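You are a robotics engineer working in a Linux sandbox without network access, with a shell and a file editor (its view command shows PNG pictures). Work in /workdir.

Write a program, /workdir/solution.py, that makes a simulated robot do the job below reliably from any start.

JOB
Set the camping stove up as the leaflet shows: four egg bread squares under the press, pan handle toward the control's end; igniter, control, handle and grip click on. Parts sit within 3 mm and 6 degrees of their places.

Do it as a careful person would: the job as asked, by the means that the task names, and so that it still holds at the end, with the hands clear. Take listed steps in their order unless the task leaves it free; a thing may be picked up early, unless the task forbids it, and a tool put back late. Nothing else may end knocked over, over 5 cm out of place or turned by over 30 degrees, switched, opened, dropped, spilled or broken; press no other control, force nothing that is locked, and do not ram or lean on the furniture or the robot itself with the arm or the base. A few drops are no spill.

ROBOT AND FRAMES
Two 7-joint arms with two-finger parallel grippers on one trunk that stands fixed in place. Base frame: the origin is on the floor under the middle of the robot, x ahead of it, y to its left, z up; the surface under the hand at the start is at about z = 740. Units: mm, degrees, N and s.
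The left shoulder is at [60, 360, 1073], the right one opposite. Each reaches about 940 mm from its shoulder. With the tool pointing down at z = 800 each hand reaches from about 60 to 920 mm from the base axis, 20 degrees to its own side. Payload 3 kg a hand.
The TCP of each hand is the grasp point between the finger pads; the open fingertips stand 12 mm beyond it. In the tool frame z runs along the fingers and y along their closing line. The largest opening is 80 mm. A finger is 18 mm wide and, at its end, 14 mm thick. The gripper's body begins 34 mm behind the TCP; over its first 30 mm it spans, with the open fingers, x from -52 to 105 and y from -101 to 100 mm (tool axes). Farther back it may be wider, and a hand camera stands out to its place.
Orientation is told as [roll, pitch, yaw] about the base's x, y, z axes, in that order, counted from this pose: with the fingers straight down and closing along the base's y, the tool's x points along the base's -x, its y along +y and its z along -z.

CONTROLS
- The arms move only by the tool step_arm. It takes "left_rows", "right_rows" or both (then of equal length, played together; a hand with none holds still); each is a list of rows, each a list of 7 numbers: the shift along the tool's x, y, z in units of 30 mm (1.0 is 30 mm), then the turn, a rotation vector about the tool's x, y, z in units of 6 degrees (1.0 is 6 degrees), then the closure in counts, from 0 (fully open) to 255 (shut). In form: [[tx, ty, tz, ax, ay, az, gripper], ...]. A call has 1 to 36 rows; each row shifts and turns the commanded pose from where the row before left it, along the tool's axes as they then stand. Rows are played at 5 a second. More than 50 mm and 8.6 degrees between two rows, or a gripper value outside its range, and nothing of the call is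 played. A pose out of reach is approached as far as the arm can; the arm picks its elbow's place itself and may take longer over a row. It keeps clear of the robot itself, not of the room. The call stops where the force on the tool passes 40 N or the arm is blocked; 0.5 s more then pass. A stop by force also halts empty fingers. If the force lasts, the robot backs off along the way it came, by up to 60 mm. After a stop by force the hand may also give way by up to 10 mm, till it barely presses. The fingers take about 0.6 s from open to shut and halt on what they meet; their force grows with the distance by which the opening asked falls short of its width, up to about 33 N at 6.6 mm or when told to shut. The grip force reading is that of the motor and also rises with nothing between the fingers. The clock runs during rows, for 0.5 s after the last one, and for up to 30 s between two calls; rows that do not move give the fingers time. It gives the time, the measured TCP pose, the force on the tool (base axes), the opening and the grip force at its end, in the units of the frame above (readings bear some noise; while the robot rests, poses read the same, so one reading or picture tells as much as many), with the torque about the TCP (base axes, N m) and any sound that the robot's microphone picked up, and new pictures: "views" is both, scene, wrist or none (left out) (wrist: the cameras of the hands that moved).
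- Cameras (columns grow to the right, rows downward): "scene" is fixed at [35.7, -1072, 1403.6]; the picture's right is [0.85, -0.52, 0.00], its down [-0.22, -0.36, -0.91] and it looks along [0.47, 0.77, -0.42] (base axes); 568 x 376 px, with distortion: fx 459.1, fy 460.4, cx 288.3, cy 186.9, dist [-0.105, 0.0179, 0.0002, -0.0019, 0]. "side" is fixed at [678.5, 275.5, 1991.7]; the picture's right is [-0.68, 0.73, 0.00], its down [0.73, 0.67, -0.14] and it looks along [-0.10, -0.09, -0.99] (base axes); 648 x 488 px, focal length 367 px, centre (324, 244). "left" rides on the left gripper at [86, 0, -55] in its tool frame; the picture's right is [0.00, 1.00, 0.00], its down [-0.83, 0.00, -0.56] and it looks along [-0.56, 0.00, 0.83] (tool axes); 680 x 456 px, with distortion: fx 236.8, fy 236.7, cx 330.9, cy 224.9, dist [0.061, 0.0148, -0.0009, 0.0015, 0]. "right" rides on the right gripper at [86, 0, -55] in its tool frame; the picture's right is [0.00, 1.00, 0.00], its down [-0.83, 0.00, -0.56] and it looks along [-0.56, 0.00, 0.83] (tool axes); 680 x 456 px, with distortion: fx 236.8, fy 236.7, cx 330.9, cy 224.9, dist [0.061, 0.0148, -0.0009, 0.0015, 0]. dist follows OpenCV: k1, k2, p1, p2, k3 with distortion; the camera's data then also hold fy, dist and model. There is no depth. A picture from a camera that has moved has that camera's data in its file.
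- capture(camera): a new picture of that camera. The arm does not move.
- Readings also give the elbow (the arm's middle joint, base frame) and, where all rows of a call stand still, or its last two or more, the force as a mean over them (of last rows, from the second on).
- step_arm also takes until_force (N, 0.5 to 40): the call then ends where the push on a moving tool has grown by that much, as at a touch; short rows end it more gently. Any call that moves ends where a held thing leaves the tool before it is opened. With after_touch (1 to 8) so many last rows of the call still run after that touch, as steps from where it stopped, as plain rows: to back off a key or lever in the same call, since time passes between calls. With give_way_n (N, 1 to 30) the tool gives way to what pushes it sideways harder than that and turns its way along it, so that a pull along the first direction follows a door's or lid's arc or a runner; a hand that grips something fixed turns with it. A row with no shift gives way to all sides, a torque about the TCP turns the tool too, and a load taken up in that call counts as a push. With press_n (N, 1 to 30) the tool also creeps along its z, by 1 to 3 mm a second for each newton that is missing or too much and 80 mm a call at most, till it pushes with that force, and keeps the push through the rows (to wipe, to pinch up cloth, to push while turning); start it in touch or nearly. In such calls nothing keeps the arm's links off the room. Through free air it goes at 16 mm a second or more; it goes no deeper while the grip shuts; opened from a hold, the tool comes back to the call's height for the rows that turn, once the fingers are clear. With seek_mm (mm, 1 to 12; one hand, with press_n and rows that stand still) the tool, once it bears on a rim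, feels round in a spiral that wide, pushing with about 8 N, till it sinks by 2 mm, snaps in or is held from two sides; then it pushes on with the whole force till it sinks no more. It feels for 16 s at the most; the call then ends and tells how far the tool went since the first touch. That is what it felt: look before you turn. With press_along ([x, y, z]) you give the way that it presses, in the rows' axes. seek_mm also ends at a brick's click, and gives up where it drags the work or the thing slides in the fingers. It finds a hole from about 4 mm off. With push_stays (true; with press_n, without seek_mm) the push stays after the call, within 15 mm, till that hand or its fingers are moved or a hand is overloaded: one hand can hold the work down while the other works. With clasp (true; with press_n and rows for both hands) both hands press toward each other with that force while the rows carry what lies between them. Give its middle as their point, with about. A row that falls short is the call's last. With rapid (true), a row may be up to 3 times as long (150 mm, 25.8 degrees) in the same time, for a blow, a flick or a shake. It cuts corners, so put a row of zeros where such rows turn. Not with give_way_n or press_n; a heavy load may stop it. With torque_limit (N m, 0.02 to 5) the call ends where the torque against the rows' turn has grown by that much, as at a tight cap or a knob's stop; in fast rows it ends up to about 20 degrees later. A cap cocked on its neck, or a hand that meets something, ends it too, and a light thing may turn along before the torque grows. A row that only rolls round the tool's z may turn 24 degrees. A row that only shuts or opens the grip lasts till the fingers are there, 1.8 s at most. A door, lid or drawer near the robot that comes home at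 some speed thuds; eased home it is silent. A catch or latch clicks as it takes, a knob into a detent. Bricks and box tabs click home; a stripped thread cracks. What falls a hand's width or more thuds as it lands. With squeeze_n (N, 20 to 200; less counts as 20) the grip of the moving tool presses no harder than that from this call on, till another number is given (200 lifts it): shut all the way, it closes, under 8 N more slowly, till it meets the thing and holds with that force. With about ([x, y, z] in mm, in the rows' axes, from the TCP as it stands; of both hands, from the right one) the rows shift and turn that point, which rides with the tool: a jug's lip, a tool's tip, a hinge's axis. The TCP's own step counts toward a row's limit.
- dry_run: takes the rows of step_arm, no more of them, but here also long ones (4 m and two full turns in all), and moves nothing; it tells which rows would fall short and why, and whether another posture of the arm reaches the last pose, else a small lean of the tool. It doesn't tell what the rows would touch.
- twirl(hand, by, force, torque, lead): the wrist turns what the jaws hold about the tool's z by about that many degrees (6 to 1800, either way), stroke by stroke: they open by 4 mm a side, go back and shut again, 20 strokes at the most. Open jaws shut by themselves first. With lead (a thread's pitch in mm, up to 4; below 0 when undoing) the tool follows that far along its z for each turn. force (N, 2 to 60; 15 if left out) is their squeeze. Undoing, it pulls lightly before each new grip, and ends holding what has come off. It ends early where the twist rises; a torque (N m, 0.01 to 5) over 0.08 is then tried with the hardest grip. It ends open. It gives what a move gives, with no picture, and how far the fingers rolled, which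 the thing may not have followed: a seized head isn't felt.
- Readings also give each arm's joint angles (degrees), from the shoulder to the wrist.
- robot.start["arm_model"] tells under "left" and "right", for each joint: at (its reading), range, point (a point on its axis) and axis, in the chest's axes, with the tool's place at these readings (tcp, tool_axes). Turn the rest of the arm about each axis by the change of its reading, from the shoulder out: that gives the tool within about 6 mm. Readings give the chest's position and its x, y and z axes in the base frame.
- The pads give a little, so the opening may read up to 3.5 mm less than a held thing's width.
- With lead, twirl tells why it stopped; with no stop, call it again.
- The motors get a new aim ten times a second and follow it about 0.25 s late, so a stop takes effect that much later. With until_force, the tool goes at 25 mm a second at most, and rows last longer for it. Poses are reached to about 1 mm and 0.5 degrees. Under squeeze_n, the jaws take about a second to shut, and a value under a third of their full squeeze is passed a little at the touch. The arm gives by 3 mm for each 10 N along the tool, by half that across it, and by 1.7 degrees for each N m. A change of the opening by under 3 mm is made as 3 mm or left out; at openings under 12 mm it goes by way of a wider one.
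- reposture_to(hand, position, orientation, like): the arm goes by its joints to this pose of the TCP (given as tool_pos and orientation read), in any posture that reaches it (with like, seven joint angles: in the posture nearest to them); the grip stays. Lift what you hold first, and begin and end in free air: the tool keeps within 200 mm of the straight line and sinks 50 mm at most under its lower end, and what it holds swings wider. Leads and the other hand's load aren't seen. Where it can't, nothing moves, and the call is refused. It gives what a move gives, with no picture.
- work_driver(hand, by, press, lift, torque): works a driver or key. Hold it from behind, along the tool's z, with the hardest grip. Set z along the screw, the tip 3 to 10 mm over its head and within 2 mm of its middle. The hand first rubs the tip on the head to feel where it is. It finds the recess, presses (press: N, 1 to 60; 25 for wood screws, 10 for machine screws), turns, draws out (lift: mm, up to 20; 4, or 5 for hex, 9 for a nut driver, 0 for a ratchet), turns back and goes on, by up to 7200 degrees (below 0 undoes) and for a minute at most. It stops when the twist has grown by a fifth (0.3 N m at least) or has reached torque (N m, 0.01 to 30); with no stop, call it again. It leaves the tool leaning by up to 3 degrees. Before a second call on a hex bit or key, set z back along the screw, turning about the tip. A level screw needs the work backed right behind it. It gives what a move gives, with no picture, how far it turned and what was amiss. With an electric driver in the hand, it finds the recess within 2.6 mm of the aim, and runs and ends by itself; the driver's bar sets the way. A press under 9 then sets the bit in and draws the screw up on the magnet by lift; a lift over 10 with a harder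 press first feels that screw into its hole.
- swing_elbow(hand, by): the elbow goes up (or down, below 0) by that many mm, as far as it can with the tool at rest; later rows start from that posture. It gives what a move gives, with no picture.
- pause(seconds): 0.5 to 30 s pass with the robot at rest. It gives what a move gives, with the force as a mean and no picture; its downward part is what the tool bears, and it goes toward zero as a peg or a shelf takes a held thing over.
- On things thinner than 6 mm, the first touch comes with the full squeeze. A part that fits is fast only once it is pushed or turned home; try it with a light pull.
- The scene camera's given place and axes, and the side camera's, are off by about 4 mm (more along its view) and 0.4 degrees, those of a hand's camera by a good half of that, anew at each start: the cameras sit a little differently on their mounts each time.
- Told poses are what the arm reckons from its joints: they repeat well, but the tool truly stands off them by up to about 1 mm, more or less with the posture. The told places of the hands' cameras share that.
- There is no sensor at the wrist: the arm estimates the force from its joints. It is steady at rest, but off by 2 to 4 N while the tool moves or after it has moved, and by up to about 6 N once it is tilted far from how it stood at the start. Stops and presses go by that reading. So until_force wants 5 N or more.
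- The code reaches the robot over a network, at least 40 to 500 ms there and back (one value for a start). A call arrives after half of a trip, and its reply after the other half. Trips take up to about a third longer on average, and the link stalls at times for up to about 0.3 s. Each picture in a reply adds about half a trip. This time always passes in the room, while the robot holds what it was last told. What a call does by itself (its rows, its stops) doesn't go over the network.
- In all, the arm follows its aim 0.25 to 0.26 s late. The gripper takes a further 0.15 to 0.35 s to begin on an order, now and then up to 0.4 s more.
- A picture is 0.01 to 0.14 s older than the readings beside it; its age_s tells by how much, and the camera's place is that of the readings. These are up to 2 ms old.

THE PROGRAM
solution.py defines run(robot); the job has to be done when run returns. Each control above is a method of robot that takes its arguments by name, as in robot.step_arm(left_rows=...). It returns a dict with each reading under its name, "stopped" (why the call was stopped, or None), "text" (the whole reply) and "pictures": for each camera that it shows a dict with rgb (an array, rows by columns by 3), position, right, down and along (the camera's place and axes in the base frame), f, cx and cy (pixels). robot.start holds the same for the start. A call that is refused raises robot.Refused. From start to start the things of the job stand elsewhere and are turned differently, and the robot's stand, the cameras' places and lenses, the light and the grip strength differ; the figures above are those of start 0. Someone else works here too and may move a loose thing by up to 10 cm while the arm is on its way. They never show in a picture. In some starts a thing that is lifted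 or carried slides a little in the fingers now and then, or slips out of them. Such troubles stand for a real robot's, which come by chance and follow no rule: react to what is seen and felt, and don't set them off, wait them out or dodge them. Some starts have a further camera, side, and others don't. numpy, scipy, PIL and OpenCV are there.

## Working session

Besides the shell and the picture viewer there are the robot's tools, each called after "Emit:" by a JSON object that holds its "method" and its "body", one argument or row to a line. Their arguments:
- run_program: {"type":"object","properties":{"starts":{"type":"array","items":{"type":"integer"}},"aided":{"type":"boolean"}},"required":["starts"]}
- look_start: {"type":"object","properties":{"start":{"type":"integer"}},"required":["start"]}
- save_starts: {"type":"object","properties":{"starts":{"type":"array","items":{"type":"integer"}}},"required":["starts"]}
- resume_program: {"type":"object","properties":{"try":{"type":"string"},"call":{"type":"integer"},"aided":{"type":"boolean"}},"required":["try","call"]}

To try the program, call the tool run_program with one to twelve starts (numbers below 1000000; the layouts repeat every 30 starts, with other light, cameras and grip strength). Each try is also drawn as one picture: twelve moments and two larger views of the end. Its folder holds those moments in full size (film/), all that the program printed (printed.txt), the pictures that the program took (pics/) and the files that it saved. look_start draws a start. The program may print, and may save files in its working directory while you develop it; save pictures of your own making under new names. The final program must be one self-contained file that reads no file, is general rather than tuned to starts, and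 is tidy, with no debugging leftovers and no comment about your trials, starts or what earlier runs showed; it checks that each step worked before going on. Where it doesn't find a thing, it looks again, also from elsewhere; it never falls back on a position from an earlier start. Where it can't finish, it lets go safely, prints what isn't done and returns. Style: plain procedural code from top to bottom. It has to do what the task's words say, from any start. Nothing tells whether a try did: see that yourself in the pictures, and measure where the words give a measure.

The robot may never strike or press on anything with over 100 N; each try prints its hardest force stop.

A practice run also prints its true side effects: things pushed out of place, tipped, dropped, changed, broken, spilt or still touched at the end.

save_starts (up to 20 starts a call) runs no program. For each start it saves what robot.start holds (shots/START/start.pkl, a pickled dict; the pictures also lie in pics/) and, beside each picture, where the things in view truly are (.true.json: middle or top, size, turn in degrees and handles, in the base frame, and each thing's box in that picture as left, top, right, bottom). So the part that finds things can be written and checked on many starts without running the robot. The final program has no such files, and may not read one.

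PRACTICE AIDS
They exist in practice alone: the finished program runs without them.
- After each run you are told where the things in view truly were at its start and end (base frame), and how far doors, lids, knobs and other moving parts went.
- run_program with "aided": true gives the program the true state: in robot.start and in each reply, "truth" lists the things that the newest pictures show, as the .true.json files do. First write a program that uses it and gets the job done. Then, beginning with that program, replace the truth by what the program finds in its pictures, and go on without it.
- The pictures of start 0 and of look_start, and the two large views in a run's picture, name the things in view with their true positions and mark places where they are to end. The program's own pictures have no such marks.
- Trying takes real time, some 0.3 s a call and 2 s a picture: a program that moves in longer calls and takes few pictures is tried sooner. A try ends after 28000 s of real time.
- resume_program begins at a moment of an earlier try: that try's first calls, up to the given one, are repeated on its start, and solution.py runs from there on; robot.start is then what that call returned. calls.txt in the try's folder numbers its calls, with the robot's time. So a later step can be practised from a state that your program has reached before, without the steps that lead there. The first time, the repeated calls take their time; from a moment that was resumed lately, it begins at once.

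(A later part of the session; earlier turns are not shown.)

```bash
cd /workdir; cat src/c_find.py src/d_arm.py
```

```text
# ---------------------------------------------------------------- finding the parts on the table

CELL = 2.5
MAP_X, MAP_Y = np.arange(150, 1150, CELL), np.arange(-800, 800, CELL)
MAP = np.stack(np.broadcast_arrays(MAP_X[:, None], MAP_Y, 0.0), -1).astype(np.float32)
LEAFLET_LEAN = 0.65


def cell_of(points):
    i = np.clip((points[..., 0] - MAP_X[0]) / CELL + 0.5, 0, len(MAP_X) - 1).astype(int)
    j = np.clip((points[..., 1] - MAP_Y[0]) / CELL + 0.5, 0, len(MAP_Y) - 1).astype(int)
    return i, j


def brush(size):
    n = 2 * round(size / CELL) + 1
    return cv2.getStructuringElement(cv2.MORPH_ELLIPSE, (n, n))


def ramp(value, start, end):
    return np.clip((value - start) / (end - start), 0, 1)


def add_tones(view):
    """Grades each pixel from 0 to 1 for each tone, with the bare table's colour as the reference."""
    log = np.log(cv2.GaussianBlur(view['rgb'].astype(np.float32), (0, 0), 1.0) + 6)
    colour = np.dstack([log[..., 0] - log[..., 1], log[..., 1] - log[..., 2], log.mean(2)])
    table = (MAP[::6, ::6] + TABLE * UP).reshape(-1, 3)
    table = table[in_sight(view, table) & (np.linalg.norm(table - view['at'][:3, 3], axis=1) < 520)]
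    seen = sample(colour, project(view, table)[None])[0]
    warm = seen[(seen[:, 0] > 0.13) & (seen[:, 0] < 0.5)]
    red, yellow, light = np.moveaxis(colour - np.median(warm if len(warm) > 20 else seen, 0), -1, 0)
    not_green = ramp(red, -0.5, -0.38)
    view['tones'] = dict(
        grey=ramp(red, -0.1, -0.18) * ramp(yellow, 0.05, -0.08) * ramp(light, -0.6, -0.1) * not_green,
        dark=ramp(red, -0.03, -0.14) * ramp(yellow, 0.2, 0) * ramp(light, 0.25, -0.25) * not_green,
        yellow=ramp(red, -0.04, -0.11) * ramp(yellow, 0.05, 0.2) * not_green,
        brass=ramp(yellow, 0.3, 0.5) * ramp(red, -0.14, -0.07) * ramp(red, 0.35, 0.2),
        red=ramp(red, 0.35, 0.6),
        brown=ramp(red - 0.3 * yellow, 0.05, 0.12) * ramp(red, 0.5, 0.3),
        wood=ramp(abs(red - 0.3 * yellow), 0.12, 0.08) * ramp(abs(yellow), 0.42, 0.32) * ramp(red, -0.17, -0.12))
    view['planes'] = {}


def plane(view, z):
    """The pixel of each map cell at height z, and how much this view counts there."""
    z = round(z / 4) * 4
    if z not in view['planes']:
        points = MAP[::2, ::2] + z * UP
        pixels = cv2.resize(project(view, points).astype(np.float32), MAP.shape[1::-1])
        reach = np.linalg.norm(MAP + z * UP - view['at'][:3, 3], axis=-1)
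        view['planes'][z] = pixels, (sample(view['free'], pixels) * (300 / reach) ** 6).astype(np.float32)
    return view['planes'][z]


def tone_map(views, tone, z):
    total, weights = 0, 0.002
    for view in views:
        pixels, weight = plane(view, z)
        total, weights = total + sample(view['tones'][tone], pixels) * weight, weights + weight
    return total / weights


def relief(name, T):
    """The part's top surface as a height map over the table."""
    top = np.zeros(MAP.shape[:2], np.float32)
    for s in SHAPES[kind(name)]:
        if tilt(T) > 10:
            rim = carry(T, np.vstack([loop(s, z, 0, 3)[0] for z in (s['z0'], s['z1'])]))
            patch = cv2.fillConvexPoly(0 * top, cv2.convexHull(np.int32(np.transpose(cell_of(rim)[::-1]))), 1)
            top = np.maximum(top, patch * rim[:, 2].max())
            continue
        (i0, i1), (j0, j1) = cell_of(T[:3, 3] + radius(name) * vec(-1.1, 1.1)[:, None])
        d = beyond(s, carry(inverse(T @ s['at']), MAP[i0:i1, j0:j1] + T[2, 3] * UP))
        top[i0:i1, j0:j1] = np.maximum(top[i0:i1, j0:j1], ((d < 0.5) & (d > -s['wall'] - 0.5)) * (T[2, 3] + s['z1']))
    return top


def tone_kernels(name, yaw):
    """For each tone and height of the part, a kernel: that tone on the part, and not round it."""
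    n = int((radius(name) + 12) / CELL)
    grid = np.stack(np.broadcast_arrays(np.arange(-n, n + 1)[:, None], np.arange(-n, n + 1), 0), -1) * CELL
    shape = [block(12, 7, 1, 0, 8, tone='grey')] if name == 'igniter' else SHAPES[name]
    areas, near = {}, np.full(grid.shape[:2], np.inf)
    for s in shape:
        d = beyond(s, carry(inverse(flat(0, 0, 0, yaw) @ s['at']), grid))
        d = np.maximum(d, -s['wall'] - d)
        near = np.minimum(near, d)
        if s['tone']:
            areas[s['tone'], s['z1']] = areas.get((s['tone'], s['z1']), False) | (d < 0)
    around = (near > 4) & (near < 12)
    share = {key: area.sum() ** 0.25 for key, area in areas.items()}
    return {key: (area / area.sum() - around / around.sum()) * share[key] / sum(share.values())
            for key, area in areas.items()}


def candidates(name, views, allowed, floor, number):
    """The places where the part's tones fit best, as (score, pose)."""
    period = 180 if name == 'igniter' else PERIOD[name]
    yaws = np.arange(0, max(period, 1), 6 if radius(name) > 60 else 15)
    maps, best, best_yaw = {}, np.zeros(allowed.shape, np.float32), np.zeros(allowed.shape)
    for yaw in yaws:
        score = 0
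        for (tone, z), kernel in tone_kernels(name, yaw).items():
            if (tone, z) not in maps:
                maps[tone, z] = tone_map(views, tone, floor + z)
            score = score + cv2.filter2D(maps[tone, z], -1, kernel.astype(np.float32))
        best_yaw[score > best] = yaw
        best = np.maximum(best, score)
    best *= allowed
    found = []
    for _ in range(number):
        i, j = np.unravel_index(np.argmax(best), best.shape)
        if best[i, j] < 0.1:
            break
        found.append((best[i, j], flat(MAP_X[i], MAP_Y[j], floor, best_yaw[i, j])))
        cv2.circle(best, (int(j), int(i)), round(max(0.4 * radius(name), 14) / CELL), 0, -1)
    return found


def best_views(views, T, number=4):
    place = T[None, :3, 3] + 10 * UP
    worth = [(0.3 + in_sight(view, place)[0]) * (sample(view['frame'], project(view, place)[None])[0, 0] + 0.1)
             / np.linalg.norm(place - view['at'][:3, 3]) for view in views]
    return [views[k] for k in np.argsort(worth)[::-1][:number]]


def locate(name, views, allowed, others, number=1, floor=TABLE, sure=True):
    """Up to number poses of a part in the views, the most convincing first; with sure, only plain ones."""
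    results = []
    for score, T in candidates(name, views, allowed, floor, number + 3):
        guesses = [T @ flat(0, 0, 0, yaw) for yaw in ((0, 180) if name == 'stove' else (0,))]
        if name in LYING and name in W['fallen']:
            step = dict(igniter=180, handle=360).get(name, 40)
            guesses += [T @ flat(0, 0, 0, yaw) @ LYING[name] for yaw in range(0, 360, step)]
        if name in TELLTALES and name in W['fallen']:
            guesses.append(T @ upturned(name))
        fits = []
        for guess in guesses:
            turns = 9 if PERIOD[name] else 20 if lies(guess) else 0
            slack = 12 if name == 'handle' and lies(guess) else 6
            fits.append(fit(name, guess, best_views(views, T), (slack, slack, 0, 0, 0, turns), None, others, 42 * slack))
        T, support = max(fits, key=lambda f: f[1])
        results.append((score * support, support, T))
    results.sort(key=lambda r: -r[0])
    chosen = []
    for merit, support, T in results:
        plain = merit > 0.2 or support > 0.42 or not sure
        if plain and merit > 0.06 and support > 0.22 and all(apart(T, other) > radius(name) for other in chosen):
            chosen.append(T)
    return chosen[:number]


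def silhouettes(view, things):
    mask = np.zeros(view['free'].shape, np.float32)
    for name, T in things:
        pixels = project(view, carry(T, hull(name, 8)))
        if np.abs(pixels).max() < 3000:
            cv2.fillConvexPoly(mask, cv2.convexHull(pixels.round().astype(np.int32)), 1)
    return cv2.dilate(mask, np.ones((7, 7)))


def bare_table(views):
    """Where any view shows the table's wood."""
    bare = np.zeros(MAP.shape[:2], np.uint8)
    for view in views:
        pixels, weight = plane(view, TABLE)
        wood = np.uint8((sample(view['tones']['wood'], pixels) > 0.5) & (weight > 0.004))
        bare |= cv2.morphologyEx(wood, cv2.MORPH_OPEN, brush(3))
    return bare


def map_walls(views):
    """The heights of the walls and of the leaflets, which lean back from the edge of the bare table."""
    bare = cv2.morphologyEx(bare_table(views), cv2.MORPH_OPEN, brush(10))
    _, labels, stats, _ = cv2.connectedComponentsWithStats(bare)
    bare = (labels > 0) & (stats[labels, cv2.CC_STAT_AREA] * CELL ** 2 > 6000)
    rear, left = MAP_X[bare.sum(1) > 12].max(), MAP_Y[bare.sum(0) > 40].max()
    far = np.where(bare, MAP_X[:, None], 0).max(0)
    screened = (far < rear - 120) & (MAP_Y < left - 250)
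    foot = np.median(far[screened & (np.abs(MAP_Y) < 200)]) if screened[np.abs(MAP_Y) < 200].any() else rear
    screened = np.uint8((far < foot + 30) & (MAP_Y < left - 250))[None]
    screened = cv2.morphologyEx(screened, cv2.MORPH_OPEN, np.ones((1, 50), np.uint8))[0]
    room = TABLE + np.clip((MAP[..., 0] - foot) / LEAFLET_LEAN, 0, 285) * screened
    room[(MAP[..., 0] > rear) | (MAP[..., 1] > left)] = 3000
    return room.astype(np.float32)


def map_clutter(views, walls, things):
    """The heights of things that are no part of the job: whatever no view shows to be empty."""
    shown = np.zeros(MAP.shape[:2])
    for view in views:
        pixels, weight = plane(view, TABLE)
        shown += (weight > 0.01) * (1 - sample(silhouettes(view, things), pixels))
    taken = np.uint8((shown > 0.9) & (bare_table(views) == 0) & (walls <= TABLE) & (MAP[..., 0] > 330))
    for name, T in things:
        taken &= cv2.dilate(relief(name, T), brush(6)) == 0
    taken = cv2.morphologyEx(taken, cv2.MORPH_OPEN, brush(5)) > 0
    points, top = MAP[taken], np.full(taken.sum(), TABLE + 90.0)
    for z in TABLE + np.arange(85, 0, -5):
        for view in views if len(points) else ():
            pixels = project(view, points + z * UP)[:, None]
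            wood = cv2.erode(view['tones']['wood'], np.ones((3, 3))) * view['free']
            top[sample(wood, pixels)[:, 0] > 0.5] = z
    labels = cv2.connectedComponents(np.uint8(taken))[1][taken]
    for label in np.unique(labels):
        top[labels == label] = np.minimum(top[labels == label], np.percentile(top[labels == label], 30) + 20)
    clutter = np.full(MAP.shape[:2], TABLE, np.float32)
    clutter[taken] = top
    return clutter


def open_table(walls, things):
    """The cells where the middle of a further part can lie."""
    top = walls
    for name, T in things:
        top = np.maximum(top, cv2.morphologyEx(relief(name, T), cv2.MORPH_CLOSE, brush(20)))
    return cv2.dilate(top, brush(6)) <= TABLE


# ---------------------------------------------------------------- reach and clearance

UPPER_ARM, FOREARM, ELBOW_KINK, WRIST_OFFSET, TOOL_LENGTH = 326.6, 392.8, np.radians(12.1), 88.0, 206.9
LEVELS = vec(0, 2.5, 5, 7.5, 12.5, 20, 32.5, 50, 65, 80)

# Balls that hold the hand (tool x, y, z, radius), and the radii of those along the arm.
HAND_BALLS = np.array([(0, y, -64, 40) for y in (-72, -36, 0, 36, 72)]
                      + [(-34, 0, -62, 26), (92, 0, -60, 26), (55, 0, -82, 24), (0, -18, -10, 26), (0, 18, -10, 26)]
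                      + [(0, 0, -135, 50), (0, 0, -175, 50), (60, 0, -140, 32)], float)
ARM_RADII = vec(50, 65, 65, 65, 65, 65, 80)


def dot(a, b):
    return (a * b).sum(-1, keepdims=True)


def spread(T, points):
    """The points under each of the poses T."""
    return points @ T[:, :3, :3].transpose(0, 2, 1) + T[:, None, :3, 3]


def posture(hand, T):
    """For tool poses, elbow up: the margin to the arm's limits, the last joint's angle and balls along the arm."""
    shoulder, z = W['shoulder'][hand], T[:, :3, 2]
    hub = T[:, :3, 3] - TOOL_LENGTH * z
    axis = unit(unit((hub - shoulder) * [1, 1, 0]) - 0.6 * UP)
    for _ in range(10):
        outward = unit(axis - dot(axis, z) * z)
        wrist = hub - WRIST_OFFSET * outward
        span = np.linalg.norm(wrist - shoulder, axis=1, keepdims=True)
        level = unit((wrist - shoulder) * [1, 1, 0])
        bend = np.arccos(np.clip((FOREARM ** 2 + span ** 2 - UPPER_ARM ** 2) / (2 * FOREARM * span), -1, 1))
        slope = np.arcsin((wrist - shoulder)[:, 2:] / span) - bend
        axis = unit(axis + np.cos(slope - ELBOW_KINK) * level + np.sin(slope - ELBOW_KINK) * UP)
    forearm = FOREARM * (np.cos(slope) * level + np.sin(slope) * UP)
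    hinge = unit(np.cross(axis, z))
    twist, flex = (np.degrees(np.arccos(np.clip(c, -1, 1))) for c in (dot(hinge, np.cross(UP, level)), dot(axis, z)))
    roll = SIDE[hand] * np.degrees(np.arctan2(-dot(outward, T[:, :3, 1]), -dot(outward, T[:, :3, 0])))
    roll = wrap(roll + 45) - 45
    margin = np.hstack([UPPER_ARM + FOREARM - 2 - span, span - 230, 110 - twist, flex - 16, 160 - flex,
                        158 - abs(roll + 45)]).min(1)
    links = [hub - 20 * z, wrist - 60 * hinge, wrist + 60 * hinge] + [wrist - f * forearm for f in (0.2, 0.45, 0.7, 1)]
    return margin, roll[:, 0], np.stack(links, 1)


def arm_balls(hand, T):
    centres = np.concatenate([spread(T, HAND_BALLS[:, :3]), posture(hand, T)[2]], 1)
    return centres, np.r_[HAND_BALLS[:, 3], ARM_RADII]


def arms_apart(hand, T, other):
    """How far the arm at each of the poses T stays from the other arm, whose tool is at other."""
    (mine, radii), (others, _) = arm_balls(hand, T), arm_balls(partner(hand), other[None])
    return (np.linalg.norm(mine[:, :, None] - others[0], axis=-1) - radii[:, None] - radii).min((1, 2))


def box_skin(box, step):
    axes = [np.linspace(lo, hi, int(np.ceil((hi - lo) / step)) + 1) for lo, hi in box]
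    points = np.array(list(itertools.product(*axes)))
    return points[((points == points.min(0)) | (points == points.max(0))).any(1) & (points[:, 2] > points[:, 2].min())]


def body_points():
    shell = box_skin(((-20, 20), (-102, 102), (-106, -34)), 10)
    shell[:, 0] *= 1 + 0.6 * ramp(shell[:, 2], -34, -75)
    shell = shell[(shell[:, 2] > -62) | (np.abs(shell[:, 1]) > 95) | (shell[:, 2] < -95)]
    wrist = [loop(disc(45, 0, 0), z, 0, 18)[0] for z in (-110, -135, -160, -185)]
    return np.vstack([shell, *wrist, box_skin(((-52, -28), (-13, 13), (-84, -43)), 10),
                      box_skin(((75, 109), (-12, 12), (-80, -48)), 10),
                      box_skin(((28, 75), (-8, 8), (-90, -72)), 18), box_skin(((45, 90), (-25, 25), (-170, -118)), 26)])


def finger_points(narrow, wide):
    """Points on the space that the fingers sweep between two openings."""
    one = np.vstack([box_skin((x, (narrow / 2 + y[0], wide / 2 + y[1]), z), 6 if z[1] > 0 else 11)
                     for x, y, z in FINGER_BOXES])
    return np.vstack([one, one * [1, -1, 1]])


BODY = body_points()


def obstacles(things, skip=()):
    """The height map of the room and the things, widened by each of LEVELS."""
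    top = W['room']
    for name, T in things.items():
        if name not in skip:
            top = np.maximum(top, relief(name, T))
    maps = [top]
    for k in range(1, len(LEVELS)):
        maps.append(cv2.dilate(top, brush(LEVELS[k])) if LEVELS[k] < 25
                    else cv2.dilate(maps[-1], brush(LEVELS[k] - LEVELS[k - 1])))
    return np.dstack(maps)


def clearance(heights, points, depth=7, upward=1):
    """How far points stay from the obstacles; upward scales what a gap above a surface counts."""
    above = upward * (points[..., 2:].astype(np.float32) - heights[(*cell_of(points), slice(depth))])
    return np.maximum(above, np.float32([-1e9, *LEVELS[:depth - 1]])).min(-1)


def rooms(hand, T, heights, fingers, strain=0):
    """For each tool pose: the margins of the joints, the arm's links, the hand's body and the fingers."""
    result = np.full((len(T), 4), -1.0)
    result[:, 0], _, links = posture(hand, T)
    result[:, 1] = (clearance(heights, links, len(LEVELS)) - ARM_RADII).min(1)
    for part in np.array_split(np.flatnonzero((result[:, :2] >= -strain).all(1)), len(T) // 200 + 1):
        result[part, 2] = clearance(heights, spread(T[part], BODY)).min(1)
        result[part, 3] = clearance(heights, spread(T[part], fingers), 6, 3).min(1)
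    return result


# ---------------------------------------------------------------- moving

def partner(hand):
    return 'left' if hand == 'right' else 'right'


def tool(hand):
    angles = W['last'][hand + '_orientation']
    return pose(W['last'][hand + '_tool_pos'], Rotation.from_euler('xyz', angles, degrees=True).as_matrix() @ DOWN)


def opening(hand):
    return W['last'][hand + '_finger_gap']


def state_of(hand, T):
    """A tool pose as position, lean and yaw, with the yaw wound the way that the last joint allows."""
    axis = np.cross(-UP, T[:3, 2])
    lean = unit(axis) * np.degrees(np.arctan2(np.linalg.norm(axis), -T[2, 2]))
    yaw = heading((turn(-lean) @ T[:3, :3] @ DOWN)[:, 0])
    near = SIDE[hand] * posture(hand, T[None])[1][0] + heading(T[:3, 3] - W['shoulder'][hand])
    return np.r_[T[:3, 3], lean[:2], near + wrap(yaw - near)]


def poses_of(states):
    T = np.tile(np.eye(4), (len(states), 1, 1))
    T[:, :3, :3] = turn(np.c_[states[:, 3:5], 0 * states[:, 5]]) @ turn(states[:, 5:] * UP) @ DOWN
    T[:, :3, 3] = states[:, :3]
    return T


def between(states, pace):
    """Evenly spaced states through the given ones, one for each row."""
    steps = [states[0][None]]
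    for a, b in zip(states, states[1:]):
        n = int(np.ceil(max(np.linalg.norm((b - a)[:3]) / pace, np.linalg.norm((b - a)[3:]) / 7.5)))
        steps.append(np.linspace(a, b, n + 1)[1:])
    return np.vstack(steps)


def command(control, **arguments):
    try:
        W['last'] = W['last'] | dict(heard=None) | getattr(W['robot'], control)(**arguments)
    except W['robot'].Refused as refusal:
        raise RuntimeError(f'{control} was refused: {refusal}')


def send(hand, rows, **options):
    """Plays rows and returns why the arm stopped, if it did."""
    for k in range(0, len(rows), 36):
        batch = [[*map(float, row), W['closure'][hand]] for row in rows[k:k + 36]]
        command('step_arm', **{hand + '_rows': batch}, **options)
        W['clicked'] |= 'snap' in str(W['last'].get('heard'))
        if W['last']['stopped']:
            return W['last']['stopped']
    return None


def follow(hand, states, pace=28, **options):
    states = between([state_of(hand, tool(hand)), *states], pace)
    T = poses_of(states)
    steps = inverse(T[:-1]) @ T[1:]
    if not len(steps):
        return None
    turns = Rotation.from_matrix(steps[:, :3, :3]).as_rotvec(degrees=True)
    stop = send(hand, np.vstack([np.c_[steps[:, :3, 3] / 30, turns / 6], np.zeros(6)]), **options)
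    if stop and 'left the tool' in stop:
        # A soft or sliding part sets this stop off too, so the camera has the last word.
        if W['load']:
            rest(hand, 4)
            check_load(look(W['load']['hand']))
        reached = np.argmin(np.linalg.norm(states - state_of(hand, tool(hand)), axis=1))
        return follow(hand, states[min(reached + 1, len(states) - 1):], 1.1 * pace, **options)
    if stop and 'until_force' not in options:
        raise RuntimeError(f'the {hand} arm was stopped: {stop}')
    return stop


def move(hand, *stops, pace=28, **options):
    """Moves the tool in straight lines through the given poses."""
    return follow(hand, [state_of(hand, T) for T in stops], pace, **options)


def rest(hand, rows=1, **options):
    return send(hand, np.zeros((rows, 6)), **options)


def set_gap(hand, gap):
    W['closure'][hand] = int(round(255 * (1 - min(gap, 80) / 80)))
    rest(hand)


def lift_elbow(hand):
    """Turning the tool swings the elbow aside, out of the space that was found free for it."""
    links = posture(hand, tool(hand)[None])[2][0]
    if np.linalg.norm(W['last'][hand + '_elbow'] - links[-1]) > 35:
        command('swing_elbow', hand=hand, by=100)
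    like = list(W['last'][hand + '_joint angles'])
    if abs(like[2]) > 14 and tool(hand)[2, 3] > 950:
        like[0], like[2] = float(-SIDE[hand] * heading(links[3] - W['shoulder'][hand])), 0.0
        with contextlib.suppress(RuntimeError):
            command('reposture_to', hand=hand, position=list(W['last'][hand + '_tool_pos']),
                    orientation=list(W['last'][hand + '_orientation']), like=like)


def routes(hand, start, end):
    """Ways from one state to another, the plainest first: up, across and down."""
    middle = (start + end) / 2
    home = vec(560, 140 * SIDE[hand], 0, 0, 0, 0)
    low, high = sorted((start[2], end[2]))
    levels = min(high, max(low, 1010)) + vec(0, 30, 70, -30, -60, 120, -90, 180, -120, -150)
    for z in [*levels[levels >= low], low]:
        a, b = (np.r_[s[:2], z, s[3:]] for s in (start, end))
        yield [a, b]
        for pull in (0, 0.5, 1):
            spot = np.r_[middle[:2] + pull * (home - middle)[:2], z, 0, 0]
            yield [a, np.r_[spot, middle[5]], b]
            yield [a, np.r_[spot, start[5]], np.r_[spot, end[5]], b]
        for share in (0.2, 0.4):
            yield from ([a, b + share * (a - b)], [a + share * (b - a), b])


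def room_along(hand, states, heights, load):
    """The least room along a way. What is tight at one of its ends is put up with near that end."""
    T = poses_of(states)
    room = np.c_[rooms(hand, T, heights, finger_points(opening(hand), opening(hand)), 30),
                 arms_apart(hand, T, tool(partner(hand))), clearance(heights, spread(T, load)).min(1)]
    near = np.linalg.norm(states[:, None, :2] - states[[0, -1], :2], axis=-1) < 60
    room[(near[..., None] & (room[:, None] >= room[[0, -1]] - [2, 0, 1, 1, 1, 1])).any(1)] = 99
    return room[:, 2:].min() if room[:, 0].min() > -2 and room[:, 1].min() >= 0 else 0


def travel(hand, target, load=np.zeros((1, 3))):
    """Takes the tool to target along a way that is free for the arm, the hand and the points load."""
    start, end = state_of(hand, tool(hand)), state_of(hand, target)
    heights = obstacles(W['things'])
    best, best_room = None, 0
    for way in routes(hand, start, end):
        room = room_along(hand, between([start, *way, end], 15), heights, load)
        if room > best_room:
            best, best_room = way, room
        if best_room >= 20:
            break
    if best_room < 5:
        raise RuntimeError(f'there is no free way for the {hand} hand')
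    states = between([start, *best, end], 27)[1:]
    for part in np.array_split(states, len(states) // 11 + 1):
        follow(hand, part)
        lift_elbow(hand)


def parking(hand):
    return pose((400, 370 * SIDE[hand], 1150), attitude())


def park(hand):
    if np.linalg.norm(tool(hand) - parking(hand)) > 20:
        travel(hand, parking(hand))


def get_ready(hand, gap):
    park(partner(hand))
    set_gap(hand, gap)


def look(hand):
    command('capture', camera=hand)
    return make_view(W['last']['pictures'][hand], hand, tool(hand), opening(hand))
```

```bash
cd /workdir; cat src/e_plan.py
```

```text
# ---------------------------------------------------------------- choosing grips

# The jaws' opening on each part. The soft bread is held by this opening, the rest by force.
WIDTH = dict(igniter=13, control=33, bowl=3, base=53, ring=55, cover=55, stand=5, pan=3, handle=22, bread=48.3,
             press=22, grip=33)
CLICKS = ('igniter', 'control', 'handle', 'grip')
PITCHES = (0, 5, 10, 15, 20, 30, 38, -10, -17, -28)
# The ways to hold a lying part: x and z of the point between the pads, yaw, opening and further pitches.
LYING_HOLDS = dict(igniter=[(2.8, 0, 0, 13, (42,)), (2.8, 0, 180, 13, ()), (0, 0, 90, 26, ()), (0, 0, 270, 26, ())],
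                   control=[(5, 19, 0, 33, (45,)), (5, 19, 180, 33, ()), (0, 19, 90, 20, ()), (0, 19, 270, 20, ())],
                   handle=[(x, 16, yaw, 16.5, ()) for x in (65, 95) for yaw in (0, 180)],
                   grip=[(4, 17, 0, 33, (47,)), (4, 17, 180, 33, ()), (-3, 17, 90, 27, ()), (-3, 17, 270, 27, ())])
# The height at which the pads take a part that is upside down.
UPTURNED_HOLDS = dict(control=12, base=13, ring=11, cover=11, handle=11, grip=17)
OPEN_BY, LOOSE_BY = 17, 6
STAND_OFF = 90.0
DETOUR = 12.0


def pinch(x, y, z, yaw, pitch, roll, gap, floor=0.0):
    """The tool's pose with the pads' middle at the point, or as much higher as the open fingers need."""
    R = attitude(yaw, pitch, roll)
    depth = np.abs(R[2]) @ [9, (gap + OPEN_BY) / 2 + 14.4, 9]
    return pose(vec(x, y, max(z, floor + depth + 2)) - 3 * R[:, 2], R)


def holds(name):
    """The ways to hold an upright part: the point between the pads, yaw, roll, opening and a price.

    Those with a price of 5 or more serve only to fetch it.
    """
    gap = WIDTH[name]
    if name == 'bowl':
        return [(0, 78.5 * side, 13, 0, -9 * side, gap, 0) for side in (-1, 1)]
    if name == 'pan':
        return [(*(spin(yaw) @ vec(0, 78 * side, 17)), yaw, -9 * side, gap, 0)
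                for yaw in (0, 90, 180, 270) for side in (-1, 1) if (spin(yaw) @ vec(0, side, 0))[0] < 0.5]
    if name == 'stand':
        return [(r, r, 42, yaw, 0, gap, r - 38.5 > 0) for r in (38, 45) for yaw in (45, 225)]
    if name == 'handle':
        return [(x, 0, 11, yaw, roll, gap, 5 * (x > 0) + abs(roll) / 2) for yaw in (0, 180)
                for x in (0, 35, 65, 95) for roll in ((0, -12, 12) if x else (0,))]
    if name == 'bread':
        return ([(x, 0, 15.5, 0, roll, gap, abs(x) / 5 + abs(roll)) for x in (0, -11, 11) for roll in (0, -8, 8)]
                + [(0, 0, 15.5, yaw, 0, 61, 10) for yaw in (39, 45, 51)])
    z = dict(grip=19, ring=11, cover=14).get(name, 12)
    return [(0, 0, z, yaw, roll, gap, abs(roll)) for yaw in range(0, dict(control=360, press=90).get(name, 1), 15)
            for roll in ((0, -9, 9) if name in ('base', 'control', 'grip') else (0,))]


def grips(name):
    """All grips of a part: the tool's pose in the part's frame as it takes it and as it then holds it."""
    found = []
    for (x, y, z, yaw, roll, gap, price), pitch in itertools.product(holds(name), PITCHES):
        hold = pinch(x, y, z, yaw, pitch, roll, gap, 9 if name == 'press' else 0)
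        fits = price < 5 and abs(pitch) <= (20 if name in CLICKS + ('bread',) else 38)
        price += (pitch / 14) ** 2 * (1.5 if pitch < 0 else 1)
        found.append(dict(take=hold, hold=hold, gap=gap, fits=fits, price=price))
    # The closing jaws swing a lying part into line; a steep slant serves to stand it up.
    for (x, z, yaw, gap, steep), swing in itertools.product(LYING_HOLDS.get(name, ()), (0, -20, 20)):
        for pitch in (0, 15, 30, -15) + (() if swing else steep):
            take, hold = (inverse(LYING[name]) @ pinch(x, 0, z, yaw + s, pitch, 0, gap, -0.7) for s in (swing, 0))
            found.append(dict(take=take, hold=hold, gap=gap, fits=False,
                              price=(pitch / 25) ** 2 + abs(swing) / 2 + yaw % 180 / 10))
    return [grip for grip in found if not inside(name, carry(grip['take'], BODY), 4).any()]


def upturned_grips(name):
    """The grips of a part that is upside down; the press's grip is then held by its stem."""
    found = []
    for (x, y, _, yaw, roll, gap, price), pitch in itertools.product(holds(name), PITCHES):
        gap = 23 if name == 'grip' else gap
        hold = inverse(upturned(name)) @ pinch(x, y, UPTURNED_HOLDS[name], yaw, pitch, roll, gap)
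        found.append(dict(take=hold, hold=hold, gap=gap, fits=False, price=price + (pitch / 10) ** 2))
    return found


def variants(name, T):
    """The poses in which the part would look just as it does at T."""
    step = 360 if lies(T) or name == 'control' else PERIOD[name] or 15
    return np.array([T @ flat(0, 0, 0, yaw) for yaw in range(0, 360, step)])


def rate(name, T, tools, gaps, heights, open_by):
    """For each hand and each tool pose in the part's frame: the lowest cost at T, and the part's pose for it.

    Little room costs more, and so does a pose like those at which the hand has failed more than once.
    """
    turned = variants(name, T)
    costs = np.empty((len(SIDE), len(tools), len(turned)))
    for (side, hand), gap in itertools.product(enumerate(SIDE), np.unique(gaps)):
        poses = (turned[None] @ tools[gaps == gap, None]).reshape(-1, 4, 4)
        joints, links, body, tips = rooms(hand, poses, heights, finger_points(gap, gap + open_by)).T
        free = (joints >= 0) & (links >= 0) & (body >= 5) & (tips >= 2.5) & (poses[:, 2, 2] < -0.6)
        far = free & (SIDE[hand] * poses[:, 1, 3] < -50)
        free[far] = arms_apart(hand, poses[far] + pose(110 * UP) - np.eye(4), parking(partner(hand))) > 25
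        cost = (10 / np.clip(tips, 1, 7.5) + 30 / np.clip(body, 1, 20) + 20 / np.clip(joints + 3, 1, 40)
                + 6 / np.clip(links + 3, 1, 20) + np.maximum(-SIDE[hand] * poses[:, 1, 3] - 100, 0) / 50 - 3.6)
        setbacks = sum(np.linalg.norm((poses - at) * [1, 1, 1, 0.01], axis=(1, 2)) < 0.8
                       for by, at in W['failed'] if by == hand)
        cost += 4 * np.maximum(setbacks - 1, 0)
        costs[side, gaps == gap] = np.where(free, cost, np.inf).reshape(-1, len(turned))
    return costs.min(2), turned[costs.argmin(2)]


def layovers(name, things, heights, spots=3):
    """Poses in which a part can be set down in the open, to be taken anew."""
    free = np.uint8(heights[..., 0] <= TABLE)
    room = np.minimum(cv2.distanceTransform(free, cv2.DIST_L2, 5) * CELL, 150)
    room = room * ((MAP[..., 0] > 400) & (MAP[..., 0] < 740) & (np.abs(MAP[..., 1]) < 380))
    room -= np.linalg.norm(MAP - vec(560, -100, 0), axis=-1) / 15
    middle = flat(-51.5 if name == 'handle' else 0, 0, 0)
    rests = [flat(0, 0, 0, yaw) @ middle for yaw in range(0, 360 if name == 'control' else max(PERIOD[name], 1), 30)]
    if lies(things.get(name, middle)):
        rests += [flat(0, 0, 0, yaw) @ LYING[name] for yaw in range(0, 360, 30)]
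    places = []
    for _ in range(spots):
        i, j = np.unravel_index(np.argmax(room), room.shape)
        if room[i, j] > np.linalg.norm(carry(rests[-1], hull(name))[:, :2], axis=1).max():
            places += [flat(MAP_X[i], MAP_Y[j], TABLE) @ rest for rest in rests]
        cv2.circle(room, (int(j), int(i)), round(130 / CELL), 0, -1)
    if name in ('igniter', 'control'):
        places += [things['stove'] @ flat(x, y, 57.8) for x, y in ((85, 55), (45, -62), (-92, 60), (-92, -60))]
    return places


def fingertip(R, gap):
    """From the TCP, the lowest point of the shut fingers, or of the upper one if they are open."""
    upper = np.sign(R[2, 1] + 1e-9) * (gap / 2 + vec(0, 14.4))
    corners = np.array([(x, y, 12) for x in (-9, 9) for y in (upper if gap else (-14.4, 14.4))]) @ R.T
    return corners[corners[:, 2] < corners[:, 2].min() + 0.5].mean(0)


def brace(hand, at_tool, heights):
    """How the other hand can hold the pan down while this one is at at_tool, and the room between the arms."""
    leans = [attitude(*lean) for lean in itertools.product(range(0, 360, 15), (0, 10, 20, 30, -10, -20), (0, -15, 15))]
    poses = np.array([seat('pan') @ pose(vec(-43, y, 3.6) - fingertip(R, 0), R) for R in leans for y in (-22, 22, -44, 44)])
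    joints, links, body, tips = rooms(partner(hand), poses + pose(4 * UP) - np.eye(4), heights, finger_points(0, 0)).T
    room = np.min([arms_apart(partner(hand), poses, moved(at_tool, up * UP)) for up in (-50, 0, 50)], 0)
    room[(joints < 5) | (links < 0) | (body < 6) | (tips < 5)] = -np.inf
    best = np.argmax(np.minimum(room, 30) - 150 * poses[:, 2, 2])
    return poses[best], room[best]


def plan(name, things, goal, avoid=None):
    """The next move of a part: to goal if one grip serves, else to a layover. None if no grip reaches it.

    With avoid, a map of later obstacles, it goes to a layover from which it can be fetched then.
    A part that one hand can't set upright gets no target: it has to change hands first.
    """
    part = kind(name)
    upside_down = tilt(things[name]) > 135
    options = upturned_grips(part) if upside_down else grips(part)
    taken, held, gaps, price, fits = (np.array([grip[key] for grip in options])
                                      for key in ('take', 'hold', 'gap', 'price', 'fits'))
    below = dict(cover='ring', bread='pan').get(part)
    heights = obstacles(things, [name, below if part == 'cover' and apart(things[name], goal) < 15 else None])
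    take, sources = rate(part, things[name], taken, gaps, heights, OPEN_BY)
    take += price
    if not np.isfinite(take).any():
        return None
    if upside_down or (part == 'handle' and lies(things[name])):
        side, k = np.unravel_index(np.argmin(take), take.shape)
        return dict(options[k], hand=list(SIDE)[side], source=sources[side, k], target=None, final=False, cost=99)
    finish, goals = rate(part, goal, held, gaps, obstacles(things, [name, below]), LOOSE_BY)
    finish[:, ~fits] = np.inf
    for side, k in np.argwhere(np.isfinite(finish)) if part == 'handle' else ():
        room = brace(list(SIDE)[side], goals[side, k] @ held[k], heights)[1]
        finish[side, k] += 60 / min(room - 7, 20) - 3 if room > 8 else np.inf
    ends = [(finish, goals)] if avoid is None else []
    if avoid is not None or (take + finish).min() > DETOUR:
        heights = heights if avoid is None else np.maximum(heights, avoid)
        stops = [rate(part, T, held, gaps, heights, OPEN_BY) for T in layovers(part, things, heights)]
        onward = finish
        for _ in range(2 if stops else 0):
            values = [DETOUR + (cost + price + onward).min() for cost, _ in stops]
            onward = np.minimum(finish, np.min([cost + value for (cost, _), value in zip(stops, values)], 0))
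        ends += [(cost + values[k], turned) for k, (cost, turned) in enumerate(stops)]
    totals = np.array([take + cost for cost, _ in ends])
    if not np.isfinite(totals).any():
        return None
    end, side, k = np.unravel_index(np.argmin(totals), totals.shape)
    return dict(options[k], hand=list(SIDE)[side], source=sources[side, k], target=ends[end][1][side, k],
                final=ends[end][1] is goals, cost=totals.min())


def plan_meeting(load, options):
    """Where the load can pass to the other hand, which takes it with one of the grips and can set it down so."""
    giver, taker, name = load['hand'], partner(load['hand']), kind(load['name'])
    side, heights = list(SIDE).index(taker), obstacles(W['things'])
    held, gaps, price = (np.array([grip[key] for grip in options]) for key in ('hold', 'gap', 'price'))
    stops = [rate(name, T, held, gaps, heights, OPEN_BY) for T in layovers(name, W['things'], heights, 6)]
    costs = np.array([cost[side] + price for cost, _ in stops] or [price + np.inf])
    at_giver = KDTree(np.vstack([BODY, finger_points(load['gap'], load['gap'] + OPEN_BY)]))
    meetings = np.array([pose((600, 0, 1050), turn([-SIDE[giver] * lean, 0, 0]) @ attitude(yaw))
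                         for lean in (70, 80, 90, 100, 110) for yaw in range(0, 360, 10)])
    best = dict(merit=-np.inf)
    for rank, k in enumerate(np.argsort(costs.min(0))):
        at_taker = np.vstack([BODY, finger_points(gaps[k], gaps[k] + OPEN_BY)])
        for offset in load['held'] @ variants(name, np.eye(4)) @ held[k]:
            room = at_giver.query(carry(offset, at_taker))[0].min()
            margin = np.min([posture(hand, meetings @ M @ pose(-back * UP))[0] for back in (0, STAND_OFF)
                             for hand, M in ((giver, np.eye(4)), (taker, offset))], 0)
            merit = min(room, 12) + min(margin.max(), 8) - 8 * abs(offset[1, 1]) - costs[:, k].min()
            if room > 6 and margin.max() > 0 and merit > best['merit']:
                best = dict(options[k], merit=merit, place=meetings[np.argmax(margin)], offset=offset,
                            target=stops[np.argmin(costs[:, k])][1][side, k])
        if 'place' in best and rank > 10:
            break
    return best if 'place' in best else None


def purchases(name, T, way):
    """Points at which a fingertip can draw a part along way, each with its merit.

    The farther behind the part's middle it bears, the less it can tip it. A lying part
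    would roll from under it, and is better raked with the fingertip on the table.
    """
    top = relief(name, T)
    crest = top > top.max() - 2.5
    inner = cv2.erode(np.uint8(crest), brush(5)) > 0
    spots = np.dstack([MAP[..., :2], top])[inner if inner.any() else crest]
    middle = spots.mean(0)
    depth, aside = (spots - middle) @ -way, np.abs(np.cross(spots - middle, way)[:, 2])
    found = [(spots[np.argmin(np.abs(depth - np.quantile(depth, share)) + 0.3 * aside)], 16 * share)
             for share in (0.85, 0.7, 0.5, 0.3, 0.1)]
    if kind(name) == 'bread':
        found += [(spots[np.argmax(side * np.cross(spots, way)[:, 2] - 0.3 * abs(depth))], 0) for side in (-1, 1)]
    if lies(T):
        rear = ((carry(T, hull(name)) - middle) @ -way).max()
        found += [(np.r_[(middle - (rear + gap) * way)[:2], TABLE + 2], 30 - gap / 2) for gap in (4, 8, 13, 19)]
    return found


def escapes(name, things):
    """The strokes along which a part can slide, each with its merit, in lists from the best to the last resort.

    One list leads toward the robot, the other to where a grip serves.
    """
    T, heights = things[name], obstacles(things, [name])
    beneath = obstacles(things, [name, 'handle']) if 'handle' in W['fitted'] else heights
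    outside = carry(T, hull(name))
    middle, outside = outside.mean(0), outside[outside[:, 2] > TABLE + 4]
    options = grips(kind(name))
    taken, gaps, price = (np.array([grip[key] for grip in options]) for key in ('take', 'gap', 'price'))
    inward = (vec(450, 0.7 * middle[1], 0) - middle) * [1, 1, 0]
    nearer, clearer = [], []
    for bearing in (0, -25, 25, -60, 60, -90, 90, -120, 120, -150, 150, 180):
        shifts = np.arange(0, 91, 10)[:, None] * (spin(bearing) @ unit(inward))
        free = (clearance(beneath, outside + shifts[:, None], 4).min(1) >= 0) & (middle[0] + shifts[:, 0] > 360)
        shifts = shifts[np.cumprod(free) > 0]
        if len(shifts) > 2:
            if abs(bearing) <= 60 and np.linalg.norm(inward) > 100:
                nearer.append((-abs(bearing) / 20, shifts))
            cost = (rate(kind(name), moved(T, shifts[-1]), taken, gaps, heights, OPEN_BY)[0] + price).min()
            clearer += [(-cost / 2, shifts)] if np.isfinite(cost) else []
    clearer = sorted(clearer, key=lambda escape: -escape[0])[:4]
    within_reach = np.isfinite(rate(kind(name), T, taken, gaps, obstacles({}), OPEN_BY)[0]).any()
    return [clearer, nearer] if within_reach else [nearer, clearer]


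def best_stroke(name, things, shifts, hand, gap, leaning):
    """How a fingertip best draws a part through as many of the shifts as it can, with the wrist toward leaning."""
    T, heights, way = things[name], obstacles(things, [name]), unit(shifts[-1])
    axis = np.cross(UP, unit(leaning * [1, 1, 0]))
    leans = np.array([pose(-fingertip(R, gap), R) for angle in (0, 15, 20, 24, 28, 32, 36) for yaw in range(0, 360, 8)
                      for R in [turn(axis * angle) @ attitude(yaw)]])
    fingers, best = finger_points(gap, gap), dict(merit=-np.inf)
    for spot, worth in purchases(name, T, way):
        poses = leans + pose(spot) - np.eye(4)
        poses = poses[posture(hand, poses)[0] >= 0]
        points = spread(poses, fingers)
        raking = spot[2] < TABLE + 4
        low = raking | (points[..., 2] < spot[2] - 2)
        poses = poses[~(inside(name, carry(inverse(T), points), 2) & low).any(1)]
        strokes = np.zeros(len(poses), int)
        for k, shift in enumerate(shifts):
            going = np.flatnonzero(strokes == k)
            joints, links, body, tips = rooms(hand, poses[going] + pose(shift) - np.eye(4), heights, fingers).T
            strokes[going[(joints >= 0) & (links >= 0) & (body >= 4) & (tips >= 2.5)]] += 1
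        askew = np.abs(way @ poses[:, :3, :2]).min(1)
        merit = strokes + worth + 5 * poses[:, 2, 2] ** 2 - gap / 20 - 15 * raking * askew
        for k in np.flatnonzero(strokes > 2):
            if merit[k] > best['merit']:
                best = dict(merit=merit[k], hand=hand, gap=gap, start=poses[k], shift=shifts[strokes[k] - 1])
    return best


def plan_drag(name, things):
    """For a part that no grip reaches: how a fingertip can draw it to a better place. None if it can't."""
    place = things[name][:3, 3]
    for ways in escapes(name, things) if place[2] < TABLE + 35 else ():
        for aslant in (None, 0, -60, 60):
            best = dict(merit=-np.inf)
            for hand, (merit, shifts), gap in itertools.product(SIDE, ways, (0, 20, 27, 32)):
                leaning = W['shoulder'][hand] - place if aslant is None else spin(aslant) @ shifts[-1]
                stroke = best_stroke(name, things, shifts, hand, gap, leaning)
                best = max(best, stroke | dict(merit=stroke['merit'] + merit), key=lambda either: either['merit'])
            if 'hand' in best:
                return best
    return None
```

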